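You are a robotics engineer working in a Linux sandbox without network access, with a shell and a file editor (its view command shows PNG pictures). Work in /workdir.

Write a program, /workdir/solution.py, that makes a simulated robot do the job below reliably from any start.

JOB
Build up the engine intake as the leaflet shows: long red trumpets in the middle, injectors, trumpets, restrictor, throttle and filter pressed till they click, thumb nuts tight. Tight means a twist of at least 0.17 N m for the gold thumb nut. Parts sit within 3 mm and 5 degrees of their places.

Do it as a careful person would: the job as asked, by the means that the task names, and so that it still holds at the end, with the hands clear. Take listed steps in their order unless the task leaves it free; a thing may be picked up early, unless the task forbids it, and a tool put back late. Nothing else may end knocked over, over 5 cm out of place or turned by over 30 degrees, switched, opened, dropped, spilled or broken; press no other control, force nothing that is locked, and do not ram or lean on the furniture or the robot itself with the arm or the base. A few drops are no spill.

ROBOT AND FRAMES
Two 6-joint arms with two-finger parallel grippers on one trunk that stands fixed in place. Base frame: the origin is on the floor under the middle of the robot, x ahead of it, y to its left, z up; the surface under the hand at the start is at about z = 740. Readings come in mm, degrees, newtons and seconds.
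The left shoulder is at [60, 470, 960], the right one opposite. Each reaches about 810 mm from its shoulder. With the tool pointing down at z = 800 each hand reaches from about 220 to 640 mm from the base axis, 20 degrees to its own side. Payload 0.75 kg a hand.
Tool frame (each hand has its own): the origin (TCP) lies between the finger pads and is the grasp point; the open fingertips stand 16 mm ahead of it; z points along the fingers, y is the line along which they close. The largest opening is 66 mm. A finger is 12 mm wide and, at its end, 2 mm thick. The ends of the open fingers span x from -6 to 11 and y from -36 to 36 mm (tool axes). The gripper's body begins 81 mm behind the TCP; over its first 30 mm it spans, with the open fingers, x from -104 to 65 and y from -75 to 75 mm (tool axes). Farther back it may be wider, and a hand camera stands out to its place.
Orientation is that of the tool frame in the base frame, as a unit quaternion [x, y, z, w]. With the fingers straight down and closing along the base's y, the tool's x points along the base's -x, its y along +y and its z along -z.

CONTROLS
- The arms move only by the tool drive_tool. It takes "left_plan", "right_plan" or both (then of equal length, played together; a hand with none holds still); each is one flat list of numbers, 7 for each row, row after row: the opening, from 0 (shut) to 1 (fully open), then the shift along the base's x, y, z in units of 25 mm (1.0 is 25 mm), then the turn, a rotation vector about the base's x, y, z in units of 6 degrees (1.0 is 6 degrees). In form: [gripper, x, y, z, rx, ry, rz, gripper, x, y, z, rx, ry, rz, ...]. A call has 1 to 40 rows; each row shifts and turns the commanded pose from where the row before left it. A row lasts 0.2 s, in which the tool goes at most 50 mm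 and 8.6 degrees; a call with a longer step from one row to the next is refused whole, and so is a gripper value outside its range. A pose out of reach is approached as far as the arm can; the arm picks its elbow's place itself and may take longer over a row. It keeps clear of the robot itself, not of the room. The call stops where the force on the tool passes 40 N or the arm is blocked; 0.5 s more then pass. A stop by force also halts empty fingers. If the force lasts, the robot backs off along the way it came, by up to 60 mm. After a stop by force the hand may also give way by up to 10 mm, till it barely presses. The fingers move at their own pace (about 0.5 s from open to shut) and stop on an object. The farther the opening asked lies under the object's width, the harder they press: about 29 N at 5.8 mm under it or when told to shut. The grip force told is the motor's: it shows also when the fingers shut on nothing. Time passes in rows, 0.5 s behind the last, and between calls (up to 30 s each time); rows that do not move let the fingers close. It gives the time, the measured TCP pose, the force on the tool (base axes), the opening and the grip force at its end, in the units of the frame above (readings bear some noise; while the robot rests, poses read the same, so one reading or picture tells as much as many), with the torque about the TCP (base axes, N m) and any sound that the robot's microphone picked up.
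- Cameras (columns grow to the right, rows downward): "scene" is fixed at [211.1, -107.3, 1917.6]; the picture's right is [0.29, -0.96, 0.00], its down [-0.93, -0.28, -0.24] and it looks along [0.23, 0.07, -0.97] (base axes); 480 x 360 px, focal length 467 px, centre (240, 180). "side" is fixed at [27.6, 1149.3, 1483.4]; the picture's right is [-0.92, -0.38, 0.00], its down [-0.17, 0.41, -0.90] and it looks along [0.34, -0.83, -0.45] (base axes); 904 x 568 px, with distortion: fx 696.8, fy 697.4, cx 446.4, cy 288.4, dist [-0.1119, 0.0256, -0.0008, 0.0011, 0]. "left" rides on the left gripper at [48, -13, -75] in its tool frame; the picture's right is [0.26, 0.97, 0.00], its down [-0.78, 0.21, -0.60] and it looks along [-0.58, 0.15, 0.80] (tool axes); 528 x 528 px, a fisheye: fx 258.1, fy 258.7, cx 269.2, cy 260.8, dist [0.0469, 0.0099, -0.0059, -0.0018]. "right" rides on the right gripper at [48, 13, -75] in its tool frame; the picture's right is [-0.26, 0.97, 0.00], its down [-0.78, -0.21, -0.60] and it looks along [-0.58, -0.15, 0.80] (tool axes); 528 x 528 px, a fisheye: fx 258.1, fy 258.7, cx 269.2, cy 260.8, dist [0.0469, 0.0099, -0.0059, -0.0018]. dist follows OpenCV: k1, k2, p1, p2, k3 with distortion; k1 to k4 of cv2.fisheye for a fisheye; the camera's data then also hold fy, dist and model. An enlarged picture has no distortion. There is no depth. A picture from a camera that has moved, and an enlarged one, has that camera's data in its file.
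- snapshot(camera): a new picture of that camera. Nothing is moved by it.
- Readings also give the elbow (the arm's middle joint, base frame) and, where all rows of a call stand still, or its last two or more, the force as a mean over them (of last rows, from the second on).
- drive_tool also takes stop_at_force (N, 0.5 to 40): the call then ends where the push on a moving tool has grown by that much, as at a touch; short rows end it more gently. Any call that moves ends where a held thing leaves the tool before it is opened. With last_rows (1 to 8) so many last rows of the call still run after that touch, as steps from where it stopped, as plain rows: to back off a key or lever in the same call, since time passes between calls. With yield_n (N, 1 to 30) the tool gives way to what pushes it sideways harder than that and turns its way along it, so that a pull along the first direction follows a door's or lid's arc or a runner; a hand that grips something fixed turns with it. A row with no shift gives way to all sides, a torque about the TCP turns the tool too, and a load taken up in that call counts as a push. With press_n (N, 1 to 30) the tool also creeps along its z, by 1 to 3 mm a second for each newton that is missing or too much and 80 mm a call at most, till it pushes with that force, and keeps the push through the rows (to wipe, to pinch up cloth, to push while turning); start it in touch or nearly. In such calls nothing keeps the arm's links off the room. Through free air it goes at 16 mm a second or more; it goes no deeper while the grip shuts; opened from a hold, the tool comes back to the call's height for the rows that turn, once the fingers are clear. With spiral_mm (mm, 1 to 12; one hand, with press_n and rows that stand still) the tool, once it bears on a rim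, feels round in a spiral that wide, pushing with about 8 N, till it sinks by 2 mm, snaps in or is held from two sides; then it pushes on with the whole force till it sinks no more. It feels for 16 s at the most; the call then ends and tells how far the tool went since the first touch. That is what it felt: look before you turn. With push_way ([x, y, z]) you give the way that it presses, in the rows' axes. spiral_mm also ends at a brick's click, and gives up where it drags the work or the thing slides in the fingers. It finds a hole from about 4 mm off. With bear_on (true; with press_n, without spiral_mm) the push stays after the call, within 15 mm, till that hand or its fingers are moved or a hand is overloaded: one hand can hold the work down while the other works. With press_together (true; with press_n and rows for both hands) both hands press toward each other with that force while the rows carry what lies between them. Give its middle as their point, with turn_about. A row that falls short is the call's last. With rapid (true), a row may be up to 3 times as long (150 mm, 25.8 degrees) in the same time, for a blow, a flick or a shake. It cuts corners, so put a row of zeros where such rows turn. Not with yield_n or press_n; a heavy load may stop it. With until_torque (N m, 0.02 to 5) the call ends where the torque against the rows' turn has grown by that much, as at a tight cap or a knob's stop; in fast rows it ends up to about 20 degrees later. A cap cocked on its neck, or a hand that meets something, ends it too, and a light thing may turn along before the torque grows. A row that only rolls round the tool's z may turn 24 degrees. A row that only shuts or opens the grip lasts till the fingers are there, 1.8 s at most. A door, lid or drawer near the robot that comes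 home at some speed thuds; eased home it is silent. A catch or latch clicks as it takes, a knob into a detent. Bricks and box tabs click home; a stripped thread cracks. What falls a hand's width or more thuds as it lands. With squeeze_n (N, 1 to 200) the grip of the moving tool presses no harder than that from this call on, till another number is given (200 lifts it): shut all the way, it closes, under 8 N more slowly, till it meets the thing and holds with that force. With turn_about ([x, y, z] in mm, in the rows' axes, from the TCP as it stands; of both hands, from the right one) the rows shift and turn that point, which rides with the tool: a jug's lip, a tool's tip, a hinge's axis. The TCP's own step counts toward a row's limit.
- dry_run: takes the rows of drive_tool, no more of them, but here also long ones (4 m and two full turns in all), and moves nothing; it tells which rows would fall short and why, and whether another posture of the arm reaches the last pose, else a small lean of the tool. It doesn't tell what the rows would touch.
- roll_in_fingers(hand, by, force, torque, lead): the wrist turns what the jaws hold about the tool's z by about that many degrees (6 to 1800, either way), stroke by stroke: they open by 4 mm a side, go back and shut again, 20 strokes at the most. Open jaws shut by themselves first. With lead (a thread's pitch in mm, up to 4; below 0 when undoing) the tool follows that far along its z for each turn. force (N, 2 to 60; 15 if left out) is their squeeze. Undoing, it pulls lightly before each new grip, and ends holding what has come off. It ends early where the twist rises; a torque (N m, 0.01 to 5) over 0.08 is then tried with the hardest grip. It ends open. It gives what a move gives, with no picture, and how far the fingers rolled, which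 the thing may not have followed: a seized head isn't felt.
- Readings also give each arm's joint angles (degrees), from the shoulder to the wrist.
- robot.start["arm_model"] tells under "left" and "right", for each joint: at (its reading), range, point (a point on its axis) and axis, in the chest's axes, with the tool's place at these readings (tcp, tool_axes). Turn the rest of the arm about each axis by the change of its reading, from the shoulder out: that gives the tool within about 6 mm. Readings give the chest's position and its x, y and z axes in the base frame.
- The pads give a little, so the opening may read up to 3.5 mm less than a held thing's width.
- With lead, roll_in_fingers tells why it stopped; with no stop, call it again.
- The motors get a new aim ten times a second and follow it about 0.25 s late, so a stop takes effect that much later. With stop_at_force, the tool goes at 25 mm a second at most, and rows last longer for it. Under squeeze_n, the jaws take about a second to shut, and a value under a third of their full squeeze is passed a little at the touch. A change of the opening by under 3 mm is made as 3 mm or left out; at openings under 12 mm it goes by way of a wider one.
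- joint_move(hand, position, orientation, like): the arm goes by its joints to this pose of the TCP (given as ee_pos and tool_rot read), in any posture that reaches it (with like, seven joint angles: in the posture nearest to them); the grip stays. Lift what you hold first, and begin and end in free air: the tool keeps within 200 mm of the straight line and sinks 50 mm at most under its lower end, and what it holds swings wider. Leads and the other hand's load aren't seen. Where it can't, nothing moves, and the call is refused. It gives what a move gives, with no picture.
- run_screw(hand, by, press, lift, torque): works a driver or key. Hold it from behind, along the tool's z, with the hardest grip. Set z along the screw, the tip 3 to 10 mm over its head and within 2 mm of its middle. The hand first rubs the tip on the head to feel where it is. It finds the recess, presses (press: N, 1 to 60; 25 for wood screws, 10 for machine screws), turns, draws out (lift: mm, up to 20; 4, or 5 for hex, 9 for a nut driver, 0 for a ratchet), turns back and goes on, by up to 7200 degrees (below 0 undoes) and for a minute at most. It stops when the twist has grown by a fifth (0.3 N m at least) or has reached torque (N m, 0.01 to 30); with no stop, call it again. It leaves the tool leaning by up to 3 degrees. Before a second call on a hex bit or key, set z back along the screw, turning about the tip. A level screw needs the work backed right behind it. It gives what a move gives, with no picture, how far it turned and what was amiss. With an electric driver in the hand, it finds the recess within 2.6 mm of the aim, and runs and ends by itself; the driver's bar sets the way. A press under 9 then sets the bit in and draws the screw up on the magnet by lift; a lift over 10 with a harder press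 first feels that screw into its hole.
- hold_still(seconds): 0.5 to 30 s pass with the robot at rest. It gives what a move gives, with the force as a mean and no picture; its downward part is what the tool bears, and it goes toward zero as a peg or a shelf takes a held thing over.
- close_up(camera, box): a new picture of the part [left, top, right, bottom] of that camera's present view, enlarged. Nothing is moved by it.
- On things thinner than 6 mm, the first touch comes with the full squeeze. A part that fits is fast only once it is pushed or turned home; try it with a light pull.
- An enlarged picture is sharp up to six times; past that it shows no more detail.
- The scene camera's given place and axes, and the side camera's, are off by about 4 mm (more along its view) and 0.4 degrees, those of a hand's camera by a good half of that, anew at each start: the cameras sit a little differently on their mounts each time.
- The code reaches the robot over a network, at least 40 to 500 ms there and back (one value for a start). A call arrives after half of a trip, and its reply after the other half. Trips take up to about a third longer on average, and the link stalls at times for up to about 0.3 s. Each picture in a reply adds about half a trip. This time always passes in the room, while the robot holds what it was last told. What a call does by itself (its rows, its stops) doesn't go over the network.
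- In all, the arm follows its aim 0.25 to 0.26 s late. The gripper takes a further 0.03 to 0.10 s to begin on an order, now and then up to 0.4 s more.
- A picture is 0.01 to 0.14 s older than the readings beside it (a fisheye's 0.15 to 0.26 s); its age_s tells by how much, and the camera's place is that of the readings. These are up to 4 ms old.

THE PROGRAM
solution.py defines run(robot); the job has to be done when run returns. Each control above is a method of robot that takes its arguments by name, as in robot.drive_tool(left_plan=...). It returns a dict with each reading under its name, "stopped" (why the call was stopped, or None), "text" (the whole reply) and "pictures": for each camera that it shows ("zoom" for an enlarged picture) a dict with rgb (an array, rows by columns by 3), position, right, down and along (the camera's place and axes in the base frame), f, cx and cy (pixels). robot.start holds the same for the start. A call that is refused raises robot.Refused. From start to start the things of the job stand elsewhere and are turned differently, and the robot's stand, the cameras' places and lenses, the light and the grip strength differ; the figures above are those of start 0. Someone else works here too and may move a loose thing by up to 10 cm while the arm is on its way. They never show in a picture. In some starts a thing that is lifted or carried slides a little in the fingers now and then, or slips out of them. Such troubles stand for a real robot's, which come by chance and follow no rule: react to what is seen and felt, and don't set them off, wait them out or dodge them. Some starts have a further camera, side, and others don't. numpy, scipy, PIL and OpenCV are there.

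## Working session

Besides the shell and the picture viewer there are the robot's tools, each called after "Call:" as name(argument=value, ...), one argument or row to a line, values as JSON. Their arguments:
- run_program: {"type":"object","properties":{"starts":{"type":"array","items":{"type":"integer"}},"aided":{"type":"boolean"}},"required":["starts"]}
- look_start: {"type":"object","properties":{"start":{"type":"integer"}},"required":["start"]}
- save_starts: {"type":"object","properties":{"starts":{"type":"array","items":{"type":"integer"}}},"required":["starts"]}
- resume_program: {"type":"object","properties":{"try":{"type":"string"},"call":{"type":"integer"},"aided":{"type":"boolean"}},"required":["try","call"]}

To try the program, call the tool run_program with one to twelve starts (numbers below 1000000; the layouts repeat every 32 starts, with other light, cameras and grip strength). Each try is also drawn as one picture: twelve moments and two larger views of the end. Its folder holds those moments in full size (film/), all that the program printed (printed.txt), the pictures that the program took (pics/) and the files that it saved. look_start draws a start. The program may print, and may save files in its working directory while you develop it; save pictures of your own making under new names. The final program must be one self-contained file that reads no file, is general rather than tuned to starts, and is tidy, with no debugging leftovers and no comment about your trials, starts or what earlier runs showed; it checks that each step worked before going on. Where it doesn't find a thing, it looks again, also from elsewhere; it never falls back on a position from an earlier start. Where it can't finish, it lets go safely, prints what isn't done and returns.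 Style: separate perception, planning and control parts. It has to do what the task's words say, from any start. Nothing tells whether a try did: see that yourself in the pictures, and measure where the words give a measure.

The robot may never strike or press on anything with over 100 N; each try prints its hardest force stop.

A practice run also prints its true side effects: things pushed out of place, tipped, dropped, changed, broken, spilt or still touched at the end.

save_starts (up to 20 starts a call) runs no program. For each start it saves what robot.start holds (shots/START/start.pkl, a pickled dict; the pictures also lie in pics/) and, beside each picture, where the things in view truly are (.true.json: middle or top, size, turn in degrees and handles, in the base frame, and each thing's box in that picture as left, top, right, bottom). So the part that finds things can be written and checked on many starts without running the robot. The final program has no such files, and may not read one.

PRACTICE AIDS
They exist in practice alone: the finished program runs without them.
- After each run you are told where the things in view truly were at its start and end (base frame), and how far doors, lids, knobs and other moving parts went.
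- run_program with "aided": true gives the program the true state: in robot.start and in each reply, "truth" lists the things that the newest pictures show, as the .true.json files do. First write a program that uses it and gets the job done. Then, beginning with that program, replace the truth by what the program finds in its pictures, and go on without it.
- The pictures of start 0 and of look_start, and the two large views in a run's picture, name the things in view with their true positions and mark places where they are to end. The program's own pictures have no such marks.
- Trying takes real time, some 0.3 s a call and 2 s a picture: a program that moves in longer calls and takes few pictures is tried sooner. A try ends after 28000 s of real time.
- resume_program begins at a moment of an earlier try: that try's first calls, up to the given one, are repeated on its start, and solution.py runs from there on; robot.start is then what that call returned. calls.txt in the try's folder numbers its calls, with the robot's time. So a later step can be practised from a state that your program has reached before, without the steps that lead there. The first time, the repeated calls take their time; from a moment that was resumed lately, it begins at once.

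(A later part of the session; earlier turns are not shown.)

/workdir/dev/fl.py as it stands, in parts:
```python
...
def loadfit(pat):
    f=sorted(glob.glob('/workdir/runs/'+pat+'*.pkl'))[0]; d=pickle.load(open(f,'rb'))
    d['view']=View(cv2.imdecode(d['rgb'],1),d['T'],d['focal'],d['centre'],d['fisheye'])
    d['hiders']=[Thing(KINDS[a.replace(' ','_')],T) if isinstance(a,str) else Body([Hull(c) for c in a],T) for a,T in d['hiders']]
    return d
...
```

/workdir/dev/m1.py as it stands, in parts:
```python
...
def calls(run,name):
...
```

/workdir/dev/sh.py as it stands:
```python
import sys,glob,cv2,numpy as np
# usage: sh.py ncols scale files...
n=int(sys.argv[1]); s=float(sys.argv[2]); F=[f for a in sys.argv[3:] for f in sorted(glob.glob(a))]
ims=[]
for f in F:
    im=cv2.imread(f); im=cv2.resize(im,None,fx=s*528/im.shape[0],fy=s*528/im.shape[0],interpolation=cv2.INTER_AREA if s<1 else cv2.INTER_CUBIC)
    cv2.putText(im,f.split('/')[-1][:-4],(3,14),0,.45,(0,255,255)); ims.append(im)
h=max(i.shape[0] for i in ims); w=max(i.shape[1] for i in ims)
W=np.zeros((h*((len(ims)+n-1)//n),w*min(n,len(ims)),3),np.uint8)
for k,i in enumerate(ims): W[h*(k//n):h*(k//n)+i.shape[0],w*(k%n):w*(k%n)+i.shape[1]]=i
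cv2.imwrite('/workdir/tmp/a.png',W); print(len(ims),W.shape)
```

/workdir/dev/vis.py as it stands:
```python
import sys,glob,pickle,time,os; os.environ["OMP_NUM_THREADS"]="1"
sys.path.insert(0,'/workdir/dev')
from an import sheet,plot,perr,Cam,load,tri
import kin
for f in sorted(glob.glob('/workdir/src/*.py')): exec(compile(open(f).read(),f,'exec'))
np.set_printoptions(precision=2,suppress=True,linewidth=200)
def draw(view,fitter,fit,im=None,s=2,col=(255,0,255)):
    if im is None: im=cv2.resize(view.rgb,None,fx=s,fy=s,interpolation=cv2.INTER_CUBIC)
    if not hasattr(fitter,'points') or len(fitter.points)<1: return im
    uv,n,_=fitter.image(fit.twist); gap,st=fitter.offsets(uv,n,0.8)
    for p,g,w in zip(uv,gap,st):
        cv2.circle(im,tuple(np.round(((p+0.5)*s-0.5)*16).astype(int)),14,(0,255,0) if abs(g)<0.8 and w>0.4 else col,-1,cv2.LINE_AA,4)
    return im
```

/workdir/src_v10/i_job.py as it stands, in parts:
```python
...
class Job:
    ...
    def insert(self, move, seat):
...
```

View /workdir/tmp/a.png

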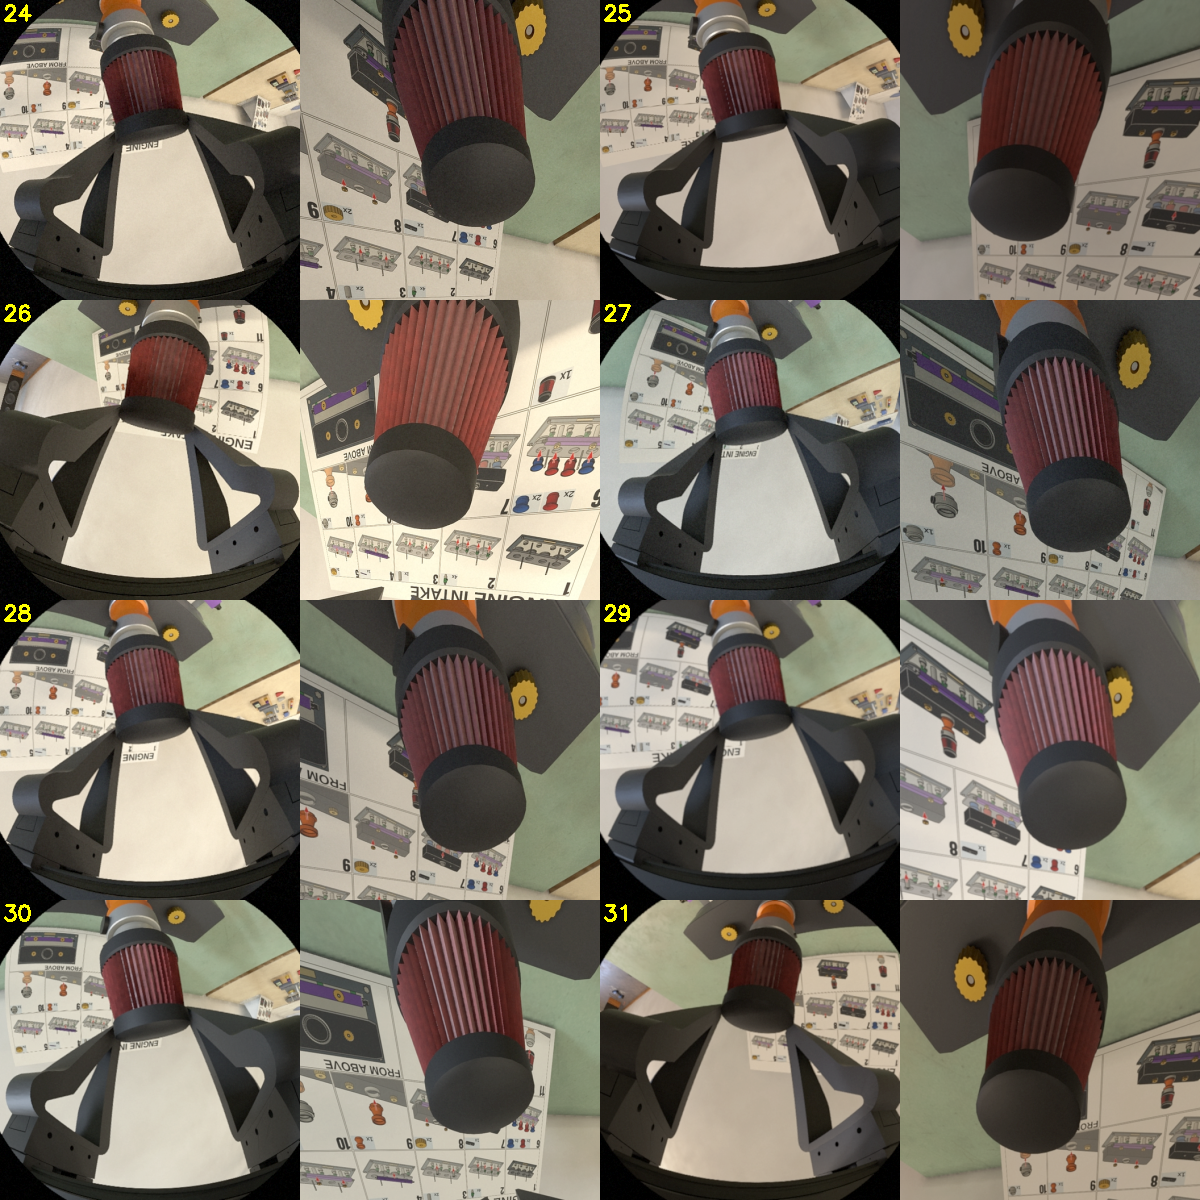

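```bash
cd /workdir; python dev/fin2.py 043; cp tmp/a.png tmp/b.png; cat dev/fin2.py; ls runs/043_start26 runs/043_start26/film; ls runs/043_start26/pics | wc -l; grep -c . runs/043_start26/calls.txt; tail -3 runs/043_start26/calls.txt
```

```text
import sys,glob,cv2,numpy as np,json,os
ims=[]
for d in sorted(glob.glob('/workdir/runs/%s_start*'%sys.argv[1])):
    P=sorted(glob.glob(d+'/pics/*zoom.png'),key=lambda f:int(os.path.basename(f).split('_')[0]))[-45:]
    J=[json.load(open(f[:-4]+'.json')) for f in P]
    z=[j['position'][2] for j in J]; k=len(P)-1
    while k>0 and z[k]>990: k-=1       # back to the filter on the table
    while k>0 and (z[k]<990 or z[k]>1500): k-=1
    im=cv2.imread(P[k]); j=J[k]; R=np.array([j['right'],j['down'],j['along']]); c=np.array(j['position'])
    X=c+R[2]*(932-c[2])/R[2][2]
    pr=lambda X:(lambda p:tuple((p[:2]/p[2]*j['f']+(j['cx'],j['cy'])).astype(int)))(R@(X-c))
    im=(255*(im/255.)**.7).astype(np.uint8)
    cv2.arrowedLine(im,pr(X+(0,-30,0)),pr(X+(0,-40,0)),(0,255,0),2)
    im=cv2.resize(im,(330,330),interpolation=cv2.INTER_AREA); cv2.putText(im,d.split('start')[-1]+' '+os.path.basename(P[k])[:-9],(3,20),0,.6,(0,255,255),2); ims.append(im)
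while len(ims)%4: ims.append(ims[0]*0)
cv2.imwrite('/workdir/tmp/a.png',np.vstack([np.hstack(ims[i:i+4]) for i in range(0,len(ims),4)]))
runs/043_start26:
calls.txt
film
film.png
pics
printed.txt
solution.py

runs/043_start26/film:
00_0s.png
01_106s.png
02_217s.png
03_338s.png
04_645s.png
05_984s.png
06_1346s.png
07_1835s.png
08_2503s.png
09_2921s.png
10_3412s.png
11_3956s.png
708
2244
2242 3949.2 s drive_tool
2243 3949.5 s close_up
2244 3956.3 s drive_tool
```

View /workdir/tmp/b.png

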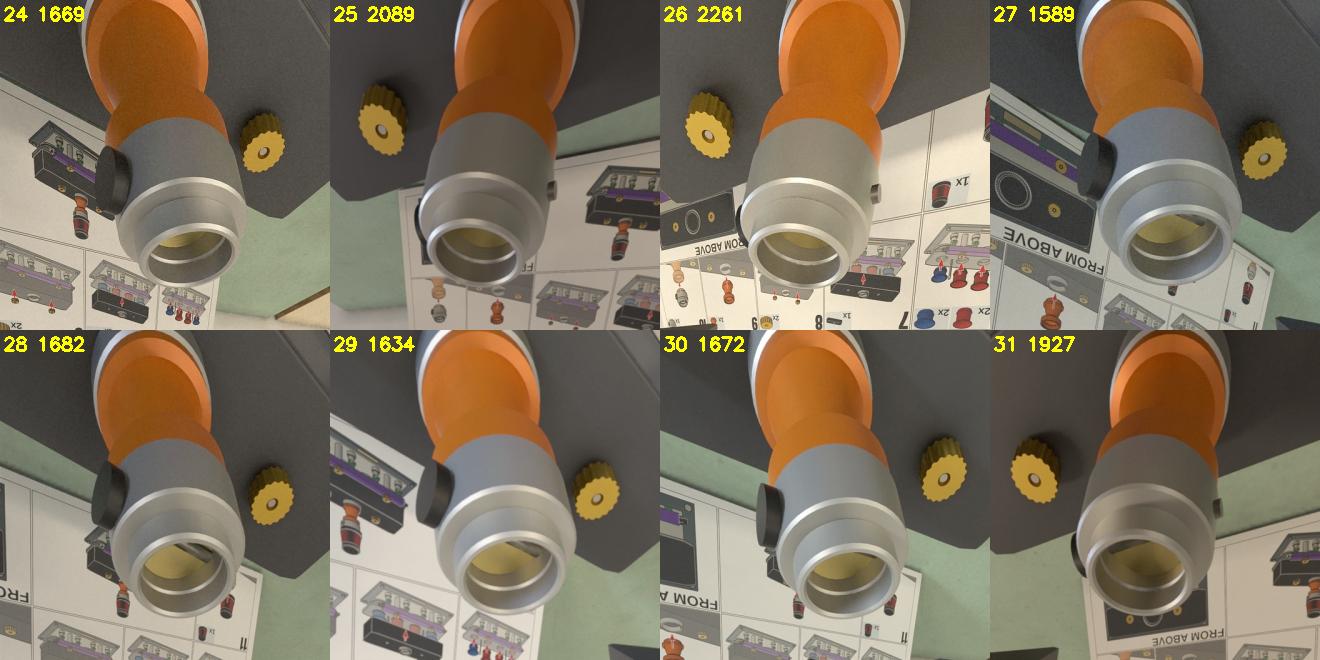

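View /workdir/runs/043_start26/film.png

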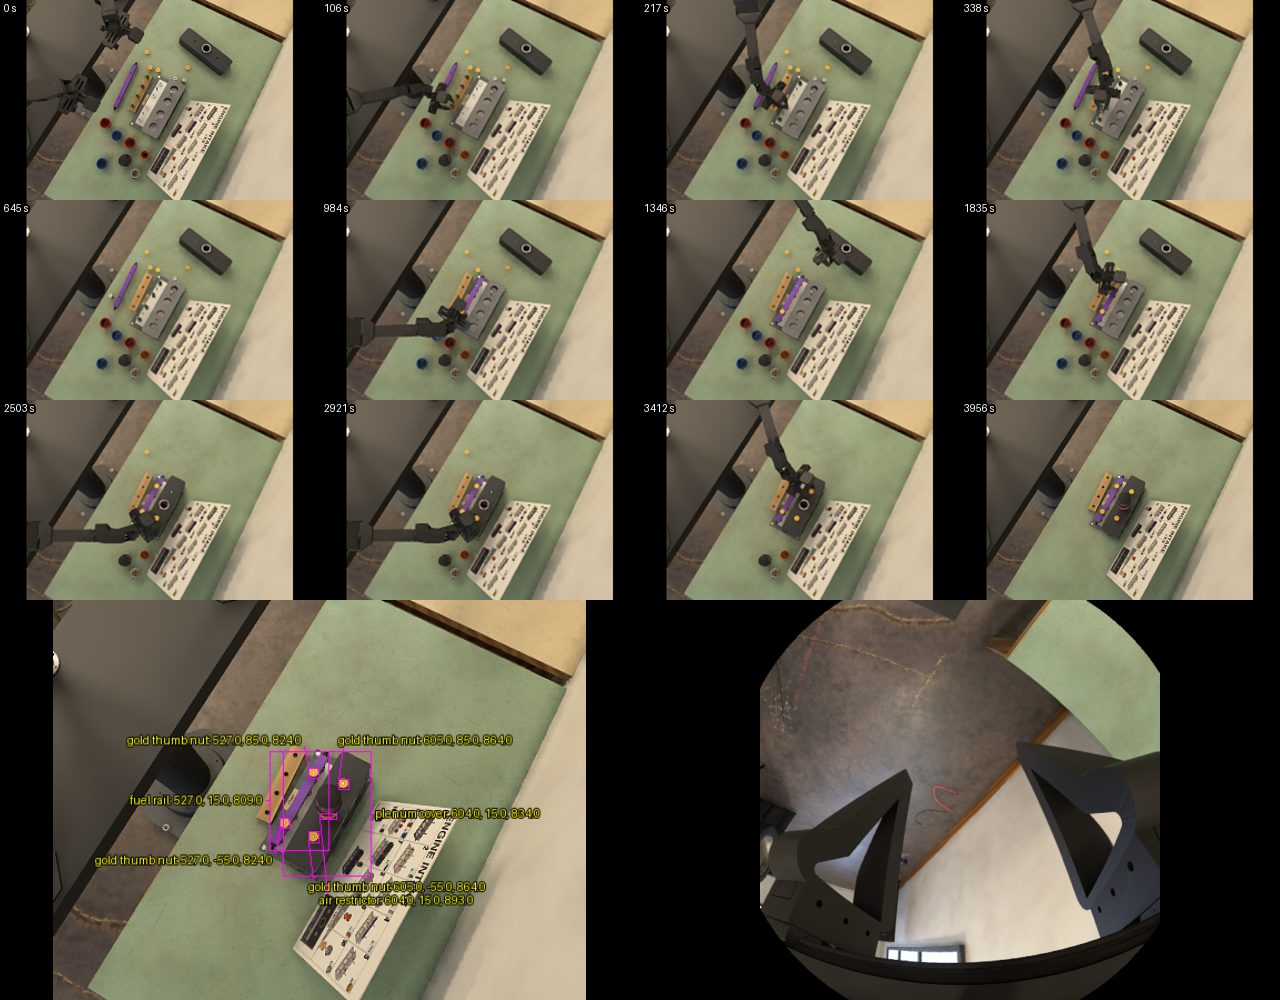

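```bash
cd /workdir; python - <<'E'
import glob,os,json,cv2,numpy as np
d='runs/043_start26'
T={int(l.split()[0]):float(l.split()[1]) for l in open(d+'/calls.txt')}
P=sorted(glob.glob(d+'/pics/*.png'),key=lambda f:int(os.path.basename(f).split('_')[0]))
W=[f for f in P if not f.endswith('zoom.png')]
print(len(P),len(W),[os.path.basename(f)[:-4] for f in W if 1000<int(os.path.basename(f).split('_')[0])<1500])
print([ (k,T[k]) for k in range(1000,1500,50)])
E
```

```text
354 61 ['1115_left', '1151_left', '1197_right', '1249_right', '1278_left', '1286_left', '1288_left', '1289_left', '1299_left', '1303_left', '1331_right']
[(1000, 1822.8), (1050, 1930.4), (1100, 2013.7), (1150, 2100.6), (1200, 2181.6), (1250, 2276.0), (1300, 2365.3), (1350, 2444.6), (1400, 2525.6), (1450, 2607.3)]
```

```bash
cd /workdir; python dev/sh.py 3 0.8 runs/043_start26/pics/1249_right.png runs/043_start26/pics/1278_left.png runs/043_start26/pics/1286_left.png runs/043_start26/pics/1289_left.png runs/043_start26/pics/1299_left.png runs/043_start26/pics/1303_left.png
```

```text
6 (844, 1266, 3)
```

View /workdir/tmp/a.png

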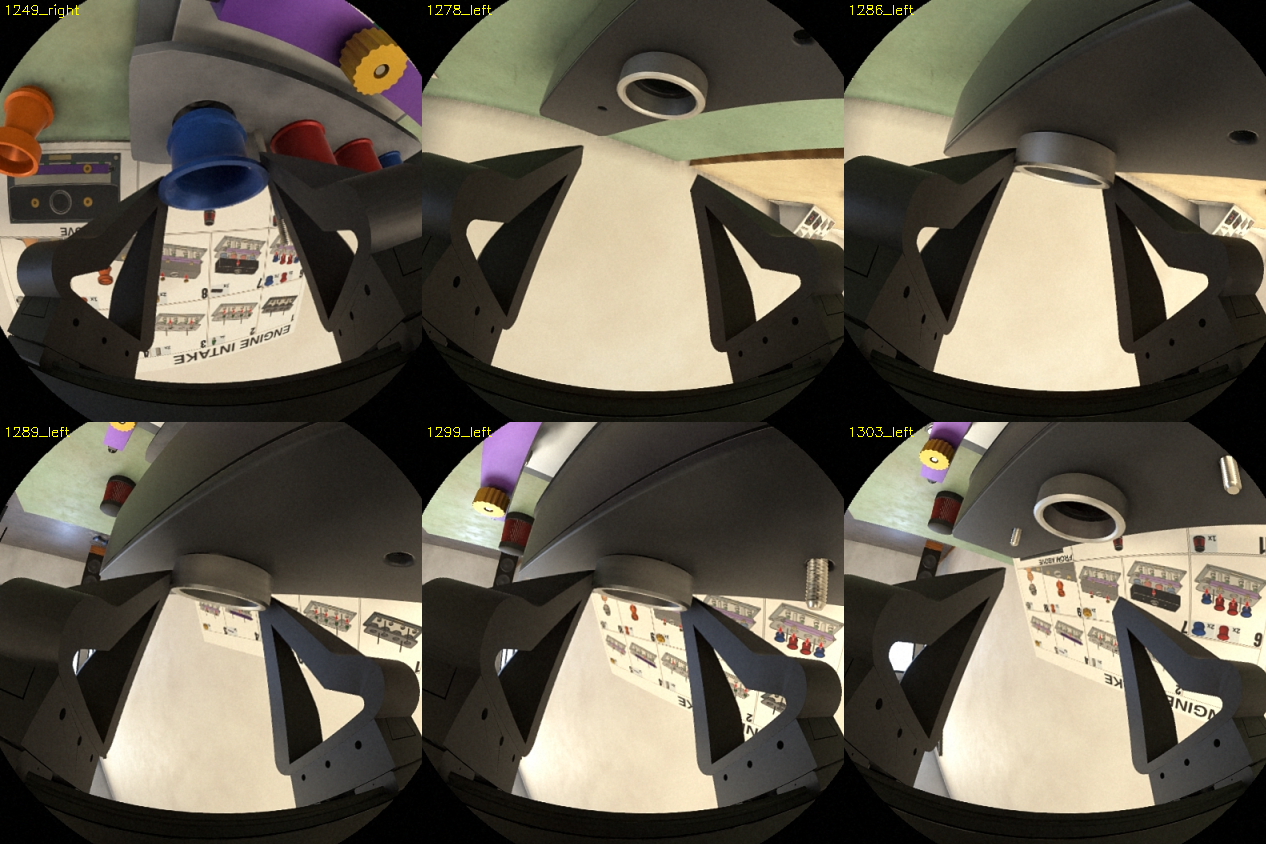

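```bash
cd /workdir; cat dev/p12.py; cat dev/fl.py; cat dev/xlib.py | head -80; cat dev/x8.py
```

```text
from p1 import *
def bring2(things,seat,thing):
    jig=things[0]; o=''
    for k in range(9):
        m=Planner(arms,things,table).next_move([thing],jig.T@seat.T,seat.depth+12)
        if m.arm is None: return o+' FAIL'
        m.thing.T=m.goal
        o+=' %s%s%s%d/%.0f%s'%('' if m.thing is thing else '['+m.thing.kind.name+']',m.arm.name[0].upper(),'' if m.grip is GRIPS[m.thing.kind] else '*',round(lean_of(m.pick)/DEG),m.cost,'' if m.final else '>')
        if m.final: return o
    return o+' LOOP'
def case(seed):
    rng=np.random.default_rng(seed); lay=rng.integers(16); things=layout(lay); jig=things[0]
    seats=[s for n,ss in LEAFLET_STEPS for s in ss]
    while True:
        k=rng.integers(len(seats))
        if seats[k].kind.lying is not None: break
    for s in seats[:k]:
        t=next(t for t in things if t.kind is s.kind and t.seat is None); t.seat=s; t.T=jig.T@s.T
    seat=seats[k]; kind=seat.kind; c=[t for t in things if t.kind is kind and t.seat is None]; t=c[rng.integers(len(c))]; p=t.T[:2,3].copy()
    for _ in range(500):
        xy=p+rng.normal(0,45,2); t.T=upright(*xy,TABLE_Z,rng.uniform(0,7))@(kind.lying if kind is not NUT or rng.random()<.2 else kind.flipped)
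        S=apply(t.T,skin(kind))
        if S[:,0].min()>232 and min(o.distance(S,5.).min() for o in things if o is not t and o.kind is not STAND)>0: break
    return lay,things,seat,t
if __name__=='__main__':
  if sys.argv[1]=='x':
    things=layout(3); jig=things[0]; inj=[t for t in things if t.kind is INJECTOR]; seats=LEAFLET_STEPS[0][1]
    for t,s in zip(inj[:3],(seats[0],seats[2],seats[3])): t.seat=s; t.T=jig.T@s.T
    for yaw in range(0,360,30):
        import copy; T0=[t.T for t in things]; t0=time.time()
        inj[3].T=upright(309,-161,TABLE_Z,yaw*DEG)@INJECTOR.lying; print(yaw,bring2(things,seats[1],inj[3]),'%.0fs'%(time.time()-t0),flush=True)
        for t,T in zip(things,T0): t.T=T
  else:
    for seed in range(int(sys.argv[1]),int(sys.argv[2])):
        lay,things,seat,t=case(seed); t0=time.time(); at=t.middle.round(); print(seed,'lay',lay,things[0].T[:2,3].round(),t.kind.name,at[:2],bring2(things,seat,t),'%.0fs'%(time.time()-t0),flush=True)
from vis import *
KINDS={k.name.replace(' ','_'):k for k in list(globals().values()) if isinstance(k,Kind)}
def loadfit(pat):
    f=sorted(glob.glob('/workdir/runs/'+pat+'*.pkl'))[0]; d=pickle.load(open(f,'rb'))
    d['view']=View(cv2.imdecode(d['rgb'],1),d['T'],d['focal'],d['centre'],d['fisheye'])
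    d['hiders']=[Thing(KINDS[a.replace(' ','_')],T) if isinstance(a,str) else Body([Hull(c) for c in a],T) for a,T in d['hiders']]
    return d
def loadkeep(pat):
    f=sorted(glob.glob('/workdir/runs/'+pat+'*.pkl'))[0]; T,fo,c,fi=pickle.load(open(f,'rb'))
    return View(cv2.imread(f[:-4]+'.png')[...,::-1].copy(),T,fo,c,fi)
def profile(v,T,z0,z1,R,s=8,solids=None,gamma=0.7):
    e=apply(inv(T),v.T[:3,3]); d=np.array([-e[0],-e[1],0]); d/=length(d); u=np.array([d[1],-d[0],0])
    U,V=np.meshgrid(np.arange(-R*s,R*s+1)/s,np.arange(z1*s,z0*s-1,-1)/s)
    uv=v.project(apply(T,U[...,None]*u+V[...,None]*UP)).astype(np.float32)
    im=cv2.remap(v.rgb,uv,None,cv2.INTER_CUBIC); im=(255*(im/255.)**gamma).astype(np.uint8); g=im.copy()
    for r in range(-R//5*5+5,R+1,5): cv2.line(g,((r+R)*s,0),((r+R)*s,2000),(255,255,255)); cv2.putText(im,str(r),((r+R)*s-8,12),0,.4,(255,255,0)) if r%10==0 else 0
    for z in range(z0//5*5+5,z1,5): cv2.line(g,(0,(z1-z)*s),(2000,(z1-z)*s),(255,255,255)); cv2.putText(im,str(z),(0,(z1-z)*s),0,.4,(255,255,0)) if z%10==0 else 0
    im=cv2.addWeighted(im,.75,g,.25,0)
    if solids:
        F=EdgeFitter(v,solids,T,np.ones(6),step=0.7)
        if F.sample(np.zeros(6)):
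            P=F.points; t=-(e@d)/((P-e)@d); Q=e+(P-e)*t[:,None]
            for a,b in zip(Q@u,Q[:,2]): cv2.circle(im,(int((a+R)*s*16),int((z1-b)*s*16)),10,(255,0,255),-1,cv2.LINE_AA,4)
    return im
JOB=None; SEAT=None
def state(arm,tag=''):
    T=arm.tool; say(tag,arm.name[0],'pinch',apply(inv(JOB.bench.jig.T),apply(T,PINCH)).round(1),'h %.0f l %.0f'%(heading_of(T)/DEG,lean_of(T)/DEG),'F',arm.force.round(),'Mz',arm.moment[2],'open',arm.opening)
def rel(T,seat):
    D=inv(JOB.bench.jig.T@seat.T)@T; return np.r_[D[:3,3],D[0,2]/DEG,D[1,2]/DEG,wrap(yaw_of(D),seat.kind.period or 7)/DEG*bool(seat.kind.period)].round(1)
def where(arm,seat,tag):
    say(tag,'off',rel(arm.tool@arm.in_tool,seat),'F',arm.force.round(),'open',arm.opening)
def truth(name,near=None):
    r=SPY.log[-1][3].get('truth')
    if r is None: return ''
    r=r['things'] if isinstance(r,dict) else r
    L=[t for t in r if name in t['name']]
    if near is not None and L: L=[min(L,key=lambda t:length(np.array(t['centre'])-near))]
    return ['T %s z%s yaw %s tilt %s'%(t['centre'][:2],t.get('foot_top_z'),t.get('yaw'),t.get('tilt')) for t in L]
TRUE_NAME={'fuel rail':'fuel rail','thumb nut':'nut','short trumpet':'short','long trumpet':'long','plenum cover':'cover','air filter':'filter'}
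def true_of(thing,T=None): return truth(TRUE_NAME.get(thing.kind.name,thing.kind.name),apply(thing.T if T is None else T,(0,0,thing.kind.height/2)))
def after(cls,name,hook,before=None):
    f=getattr(cls,name)
    def g(s,*a,**k):
        if before: before(s,*a,**k)
        r=f(s,*a,**k)
        if hook: hook(r,s,*a,**k)
        return r
    setattr(cls,name,g)
def _seat(s,seat):
    global SEAT,JOB
    SEAT=seat; JOB=s; say('=====',seat.kind.name,seat.T[:3,3])
def _mis(self,*a):
    Exception.__init__(self,*a); say('MISHAP',*a); print(SPY.n,'MISHAP',*a)
Mishap.__init__=_mis
after(Job,'install',None,_seat)
after(Planner,'next_move',lambda m,s,*a: say('PLAN','%.1f'%m.cost,*((m.arm.name,'lean %.0f pick %.0f place %.0f l%.0f r%.0f h%.0f %s'%(lean_of(m.pick)/DEG,heading_of(m.pick)/DEG,heading_of(m.place)/DEG,lean_of(m.place)/DEG,roll_of(m.pick)/DEG,m.grip.height,'final' if m.final else 'relay'),m.thing.T[:2,3].round(),m.goal[:3,3].round()) if m.arm else ())))
after(Job,'hover',lambda g,s,m,seat:(say('goal',rel(g,seat)) if seat.host else 0))
after(Arm,'dip',None,lambda arm,*a,**k: where(arm,SEAT,'hover') if arm.load and arm.load.seat else state(arm,'hover'))
after(Job,'aim',lambda r,s,arm,*a: where(arm,SEAT,'AIM %s'%r) if arm.load.seat else say('AIM',r))
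after(Arm,'settle',lambda r,arm,*a,**k: None if r else say('UNSETTLED',(arm.q/DEG).round()))
after(Job,'stroke',lambda r,s,*a: (say('stroke',r,' '.join(SEG)),SEG.clear()))
SEG=[]
after(Job,'lower',lambda r,s,arm,goal,*a:where(arm,SEAT,'low %s'%r) if arm.load.seat else say('down',arm.offset(goal).round(1)))
after(Arm,'push',lambda r,arm,force,*a,**k: (where(arm,SEAT,'push %d'%force) if arm.load else state(arm,'PUSH %d'%force)) if force else None)
after(Bench,'find_load',lambda r,s,arm,*a:say('load',twist_of(inv(pose(p=PINCH))@arm.in_tool@pose(p=(0,0,arm.grip.height)))[:3].round(1),'tilt %.1f'%(tilt_of(arm.load.T)/DEG),'open',arm.opening,*true_of(arm.load)))
after(Bench,'inspect',lambda f,s,arm,thing,*a: say('SEEN',thing.kind.name,'%.2f'%f.support,rel(f.T,thing.seat),'y%.1f'%(yaw_of(f.T)/DEG),*true_of(thing,f.T)) if thing.seat else None)
after(Bench,'add_missing',lambda r,s,v: say('SURVEY',{k.name[:5]:len(s.loose(k)) for k in LOOSE_KINDS},[(t.kind.name,t.middle.round(),t.T[:3,2]) for t in s.things if t.astray]))
after(Arm,'swing',lambda r,arm,point,*a,**k: SEG.append('[%.2f %.1f z%.1f o%.1f%s]'%(arm.moment[2],length((apply(arm.tool,PINCH)-point)[:2]),apply(arm.tool,PINCH)[2]-point[2],arm.opening,'' if r else ' STOP')) if k else None)
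_ps=plan_strokes
def plan_strokes(*a):
    r=_ps(*a); say('STROKES',r[0].name,np.array(r[1:])/DEG); return r
def steps(job,first=0,last=10):
    global JOB
    JOB=job
    try:
        for name,seats in LEAFLET_STEPS[first:last]:
            job.do_step(name,seats); checkpoint(job,name.replace(' ','_'))
    except Trouble as t: say('TROUBLE',t); print('TROUBLE',t)
    job.empty_hands(); print('done',len(job.done),'clock',SPY.clock)
_pp=plan_press
def plan_press(*a):
    r=_pp(*a); say('PRESSPLAN',r[0].name,round(heading_of(r[1])/DEG),round(lean_of(r[1])/DEG)); return r
def main(robot):
    job=Job(robot); job.prepare(); checkpoint(job,'cal'); steps(job)
```

```bash
cd /workdir; awk '$1>=197 && $1<=262' runs/042_start16/log.txt | cut -c1-190 | head -70; ls runs/042_start16 runs/042_start16/fits | head -20; tail -2 runs/042_start16/calls.txt
```

```text
 197  337.4 CHECKPOINT rail_pillars
 197  337.4 ===== fuel rail [-78.   0.  60.]
 197  337.4 PLAN 1.3 left lean 15 pick -89 place -90 l15 r0 h12 final [282.  84.] [426. 122. 800.]
 199  340.6   fit fuel_rail sup 0.95 n 346 [ 0.01 -0.58  0.01  0.01  0.05 -0.12] 0.5s
 204  347.3   fit fuel_rail sup 0.93 n 446 [ 1.42  1.04  0.8  -1.26  0.09 -0.11] 0.6s
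 204  347.3 load [-1.7  0.9 -0.9] tilt 1.8 open 21.8 T [284.0, 78.0] z[784.0, 803.0] yaw -89.0 tilt 0
 205  350.6   !  {} row 7 (left hand): the held thing left the tool; CMD=MEAS ['heard: thud']
 205  350.6 MISHAP the fuel rail has left the fingers
 218  360.3 SURVEY {'fuel ': 1, 'rack': 1, 'plenu': 1, 'injec': 0, 'short': 2, 'long ': 2, 'restr': 1, 'thumb': 4, 'air f': 1, 'throt': 1, 'pilla': 0} [('fuel rail', array([251.,  94., 749.]
 218  360.3 ===== fuel rail [-78.   0.  60.]
 218  360.3 PLAN 9.2 left lean 20 pick -100 place -60 l20 r-15 h14 relay [251.  94.] [320. -60. 740.]
 220  381.4   fit fuel_rail sup 0.47 n 244 [ 0.94  2.6   1.18  0.05 -0.01 -0.12] 0.5s
 227  390.6   fit fuel_rail sup 0.50 n 290 [-0.43  1.38 -0.21 -0.14  4.3   1.18] 0.6s
 227  390.6 load [ 0.2  0.9 -1. ] tilt 16.0 open 17.8 T [252.0, 87.0] z[784.0, 811.0] yaw -100.0 tilt 74
 229  395.2   fit fuel_rail sup 0.62 n 421 [ 0.06  2.37 -0.47  1.03 -0.26 -1.37] 0.6s
 229  395.2 load [ 0.3  3.3 -0.5] tilt 0.8 open 17.8 T [318.0, -62.0] z[743.0, 784.0] yaw -61.0 tilt 89
 236  405.3 hover l pinch [-184.8 -185.9   19.9] h -60 l 24 F [-1.  0.  1.] Mz -0.09 open 17.8
 237  407.2 AIM True
 238  408.9 down [ 1.5 -3.1 -1.1]
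 241  413.7 PLAN 0.9 left lean 20 pick -60 place -90 l20 r0 h12 final [322. -63.] [426. 122. 800.]
 243  416.3   fit fuel_rail sup 0.46 n 245 [-1.95 -3.85  1.54 -0.06 -0.03  0.75] 0.6s
 250  425.6   fit fuel_rail sup 0.52 n 286 [-0.28  0.43 -1.56 -0.19  3.89  1.26] 0.6s
 250  425.6 load [0.1 0.5 0.8] tilt 4.1 open 17.8 T [319.0, -69.0] z[783.0, 805.0] yaw -60.0 tilt 90
 252  429.7   fit fuel_rail sup 0.57 n 290 [-0.07  0.27 -0.91 -0.12 -0.17 -0.16] 0.6s
 252  429.7 load [0.5 0.8 1.6] tilt 0.3 open 17.8 T [428.0, 122.0] z[836.0, 878.0] yaw -91.0 tilt 90
 253  429.7   fit jig sup 0.82 n 315 [ 0.61 -0.26 -0.05 -0.11 -0.11  0.12] 0.7s
 256  435.8 hover off [ 0.8  0.2 35.1 -0.1  0.5 -0.2] F [ 4. -5. -9.] open 17.8
 258  439.5 push 4 off [-0.   0.2 30.   0.3  0.5 -0.3] F [ 1. -1.  4.] open 17.8
 258  439.5 AIM False off [-0.   0.2 30.   0.3  0.5 -0.3] F [ 1. -1.  4.] open 17.8
 262  443.9   fit fuel_rail sup 0.58 n 291 [-0.11  0.31 -0.17 -0.09  3.89 -0.11] 0.6s
 262  443.9 load [0.8 1.1 1.7] tilt 3.8 open 17.8 T [427.0, 118.0] z[848.0, 872.0] yaw -91.0 tilt 90
runs/042_start16:
calls.pkl
calls.txt
cp_cal.pkl
cp_injectors.pkl
cp_rail_pillars.pkl
film
film.png
fits
log.txt
pics
printed.txt
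solution.py

runs/042_start16/fits:
0013_001_jig.jpg
0013_001_jig.pkl
0015_002_jig.jpg
0015_002_jig.pkl
0017_003_jig.jpg
1114 1718.1 s drive_tool
1115 1723.6 s drive_tool
```

```bash
cd /workdir; for f in runs/0{25,27,31,33,35,37,42}_start*/log.txt; do grep -A12 "MISHAP.*left the fingers" $f | grep -E "left the fingers|SURVEY" | sed "s/{.*}//; s/array//g; s/  */ /g" | cut -c1-150 | sed "s|^|$(echo $f | cut -d/ -f2) |"; done; grep -l TROUBLE runs/0{31,33,35,37,42}_start*/log.txt
```

```text
025_start3 1608 2864.1 MISHAP the throttle has left the fingers
025_start3 1621 2873.9 SURVEY 
025_start6  969 1540.8 MISHAP the plenum cover has left the fingers
025_start6  981 1548.9 SURVEY 
033_start70  875 1632.0 MISHAP the short trumpet has left the fingers
033_start70  886 1640.9 SURVEY [('short trumpet', ([ 514., -490., 762.]), ([ 0.07, -0.97, 0.21]))]
033_start73 1484 2380.5 MISHAP the restrictor has left the fingers
033_start73 1496 2389.4 SURVEY [('restrictor', ([ 562., -249., 769.]), ([0., 0., 1.]))]
035_start108 1988 3202.3 MISHAP the restrictor has left the fingers
035_start108 2001 3214.4 SURVEY [('restrictor', ([597., 11., 894.]), ([0., 0., 1.]))]
037_start130  812 1516.1 MISHAP the long trumpet has left the fingers
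037_start130  824 1527.4 SURVEY [('long trumpet', ([ 438., -374., 763.]), ([-0.86, -0.47, 0.18]))]
037_start131  152 274.6 MISHAP the pillar has left the fingers
037_start131  165 285.0 SURVEY [('pillar', ([627., 42., 749.]), ([ 0.95, -0.32, 0.01]))]
042_start16  205 350.6 MISHAP the fuel rail has left the fingers
042_start16  218 360.3 SURVEY [('fuel rail', ([251., 94., 749.]), ([-0., 0., 1.])), ('plenum cover', ([518., 498., 778.]), ([0., 0., 1.])), ('short trumpet', ([36
042_start48 1494 2872.5 MISHAP the throttle has left the fingers
042_start48 1506 2884.1 SURVEY [('throttle', ([286., 41., 759.]), ([-0.01, 0.01, -1. ]))]
042_start48 1512 2937.7 MISHAP the throttle has left the fingers
042_start48 1524 2949.1 SURVEY [('throttle', ([199., 104., 759.]), ([ 0., -0., -1.]))]
042_start48 1536 3006.7 SURVEY []
runs/031_start43/log.txt
runs/035_start108/log.txt
runs/037_start131/log.txt
runs/042_start16/log.txt
runs/042_start48/log.txt
```

```bash
cd /workdir/dev; (timeout 500 python p12.py 100 140 > ../tmp/p12a.txt &) ; timeout 500 python p12.py 140 180 > ../tmp/p12b.txt; sleep 20; cat ../tmp/p12a.txt ../tmp/p12b.txt | wc -l; cat ../tmp/p12a.txt ../tmp/p12b.txt | grep -E "FAIL|LOOP"
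```

```text
26
104 lay 11 [496.  13.] thumb nut [298. 114.]  FAIL 96s
150 lay 8 [510.  15.] injector [305.  92.]  FAIL 2s
155 lay 1 [503.  18.] pillar [642. 128.]  FAIL 0s
```

```bash
cd /workdir; grep -E "SURVEY|PLAN|MISHAP" runs/042_start16/log.txt | awk '$1>=197' | sed "s/{.*}//; s/array//g; s/  */ /g" | cut -c1-140 | head -40; ls runs/042_start16/pics | grep -v json | tr '\n' ' ' | cut -c1-1500; ls runs/042_start16/fits | grep jpg | awk -F_ '$1>=219 && $1<=330' | tr '\n' ' '
```

```text
 197 337.4 PLAN 1.3 left lean 15 pick -89 place -90 l15 r0 h12 final [282. 84.] [426. 122. 800.]
 205 350.6 MISHAP the fuel rail has left the fingers
 218 360.3 SURVEY [('fuel rail', ([251., 94., 749.]), ([-0., 0., 1.])), ('plenum cover', ([518., 498., 778.]), ([0., 0., 1.])), ('short trum
 218 360.3 PLAN 9.2 left lean 20 pick -100 place -60 l20 r-15 h14 relay [251. 94.] [320. -60. 740.]
 241 413.7 PLAN 0.9 left lean 20 pick -60 place -90 l20 r0 h12 final [322. -63.] [426. 122. 800.]
 354 576.4 MISHAP the fuel rail lies askew in the fingers
 373 602.8 SURVEY [('plenum cover', ([518., 498., 778.]), ([0., 0., 1.])), ('short trumpet', ([364., 16., 758.]), ([-0., -0., 1.]))]
 373 602.8 PLAN 1.6 left lean 15 pick 15 place -90 l15 r0 h12 final [444. 330.] [426. 122. 800.]
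 512 819.0 MISHAP the fuel rail doesn't go in
 531 844.0 SURVEY [('plenum cover', ([518., 498., 778.]), ([0., 0., 1.])), ('short trumpet', ([364., 16., 758.]), ([-0., -0., 1.]))]
 531 844.0 PLAN 3.1 left lean 30 pick 14 place -90 l30 r-0 h12 final [452. 327.] [426. 122. 800.]
 661 1043.9 MISHAP the fuel rail doesn't go in
 682 1070.8 SURVEY [('plenum cover', ([518., 498., 778.]), ([0., 0., 1.])), ('short trumpet', ([364., 16., 758.]), ([-0., -0., 1.]))]
 682 1070.8 PLAN 5.0 left lean 10 pick 15 place -90 l10 r-0 h12 final [454. 329.] [426. 122. 800.]
 800 1248.9 MISHAP the fuel rail doesn't go in
 821 1276.3 SURVEY [('plenum cover', ([518., 498., 778.]), ([0., 0., 1.])), ('short trumpet', ([364., 16., 758.]), ([-0., -0., 1.]))]
 821 1276.3 PLAN 7.0 left lean 30 pick 13 place -90 l30 r-0 h12 final [460. 326.] [426. 122. 800.]
 937 1449.3 MISHAP the fuel rail lies askew in the fingers
 958 1478.3 SURVEY [('plenum cover', ([518., 498., 778.]), ([0., 0., 1.])), ('short trumpet', ([364., 16., 758.]), ([-0., -0., 1.]))]
 958 1478.3 PLAN 7.3 left lean 10 pick 13 place -90 l10 r-0 h12 final [466. 326.] [426. 122. 800.]
1104 1697.6 MISHAP the fuel rail doesn't go in
000_left.png 000_right.png 000_scene.png 000_side.png 004_zoom.png 005_zoom.png 006_zoom.png 007_zoom.png 008_zoom.png 009_zoom.png 010_zoom.png 011_zoom.png 012_zoom.png 015_left.png 017_left.png 020_left.png 022_left.png 025_left.png 027_left.png 030_left.png 035_right.png 037_right.png 040_right.png 042_right.png 045_right.png 047_right.png 050_right.png 056_zoom.png 063_zoom.png 066_zoom.png 067_left.png 075_zoom.png 084_zoom.png 086_zoom.png 095_zoom.png 098_zoom.png 099_left.png 1010_zoom.png 1011_zoom.png 1012_zoom.png 1013_zoom.png 1014_zoom.png 1015_zoom.png 1016_zoom.png 1017_zoom.png 1018_zoom.png 1020_left.png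 1025_left.png 1027_left.png 1028_left.png 1040_left.png 1041_left.png 1055_left.png 1056_left.png 1068_left.png 1072_left.png 1073_left.png 1081_left.png 1085_left.png 1086_left.png 1094_left.png 1098_left.png 1099_left.png 1104_left.png 1108_left.png 1109_left.png 110_zoom.png 1121_left.png 1125_left.png 1126_left.png 1135_left.png 1139_left.png 1140_left.png 1150_left.png 1151_left.png 1161_left.png 1162_left.png 1169_left.png 116_zoom.png 118_zoom.png 124_zoom.png 126_zoom.png 127_left.png 134_zoom.png 140_zoom.png 142_zoom.png 148_zoom.png 150_zoom.png 151_left.png 158_zoom.png 166_zoom.png 169_zoom.png 176_zoom.png 178_zoom.png 179_left.png 196_zoom.png 200_zoom.png 202_zoom.png 211_zoom.png 213_zoom.png 214_left.png 224_zoom.png 229_zoom.png 232_left.png 237_left.png 244_zoom.png 245_zoom.png 246_zoom.png 247_zoom.png 248_zoom.png 249_zoom.png 250_zoom
0220_053_fuel_rail.jpg 0227_054_fuel_rail.jpg 0229_055_fuel_rail.jpg 0243_056_fuel_rail.jpg 0250_057_fuel_rail.jpg 0252_058_fuel_rail.jpg 0253_059_jig.jpg 0262_060_fuel_rail.jpg 0263_061_jig.jpg 0271_062_fuel_rail.jpg 0272_063_jig.jpg 0280_064_fuel_rail.jpg 0281_065_jig.jpg 0287_066_fuel_rail.jpg 0291_067_fuel_rail.jpg 0292_068_jig.jpg 0300_069_fuel_rail.jpg 0304_070_fuel_rail.jpg 0305_071_jig.jpg 0310_072_fuel_rail.jpg 0314_073_fuel_rail.jpg 0315_074_jig.jpg 0327_075_fuel_rail.jpg 0328_076_jig.jpg 
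```

```bash
cd /workdir; python - <<'E'
import sys; sys.path.insert(0,'dev')
import os; os.chdir('dev')
from fl import *
ims=[]
for p in ('0199','0220','0227','0243','0375','0514'):
    try: d=loadfit('042_start16/fits/'+p)
    except Exception as e: print(p,e); continue
    im=(255*(d['view'].rgb/255.)**.6).astype(np.uint8)[:300]; cv2.putText(im,p,(3,20),0,.6,(255,255,0),2); ims.append(im)
while len(ims)%2: ims.append(ims[0]*0)
cv2.imwrite('/workdir/tmp/a.png',np.vstack([np.hstack(ims[i:i+2]) for i in range(0,len(ims),2)])[...,::-1])
E
```

```text
(no output)
```

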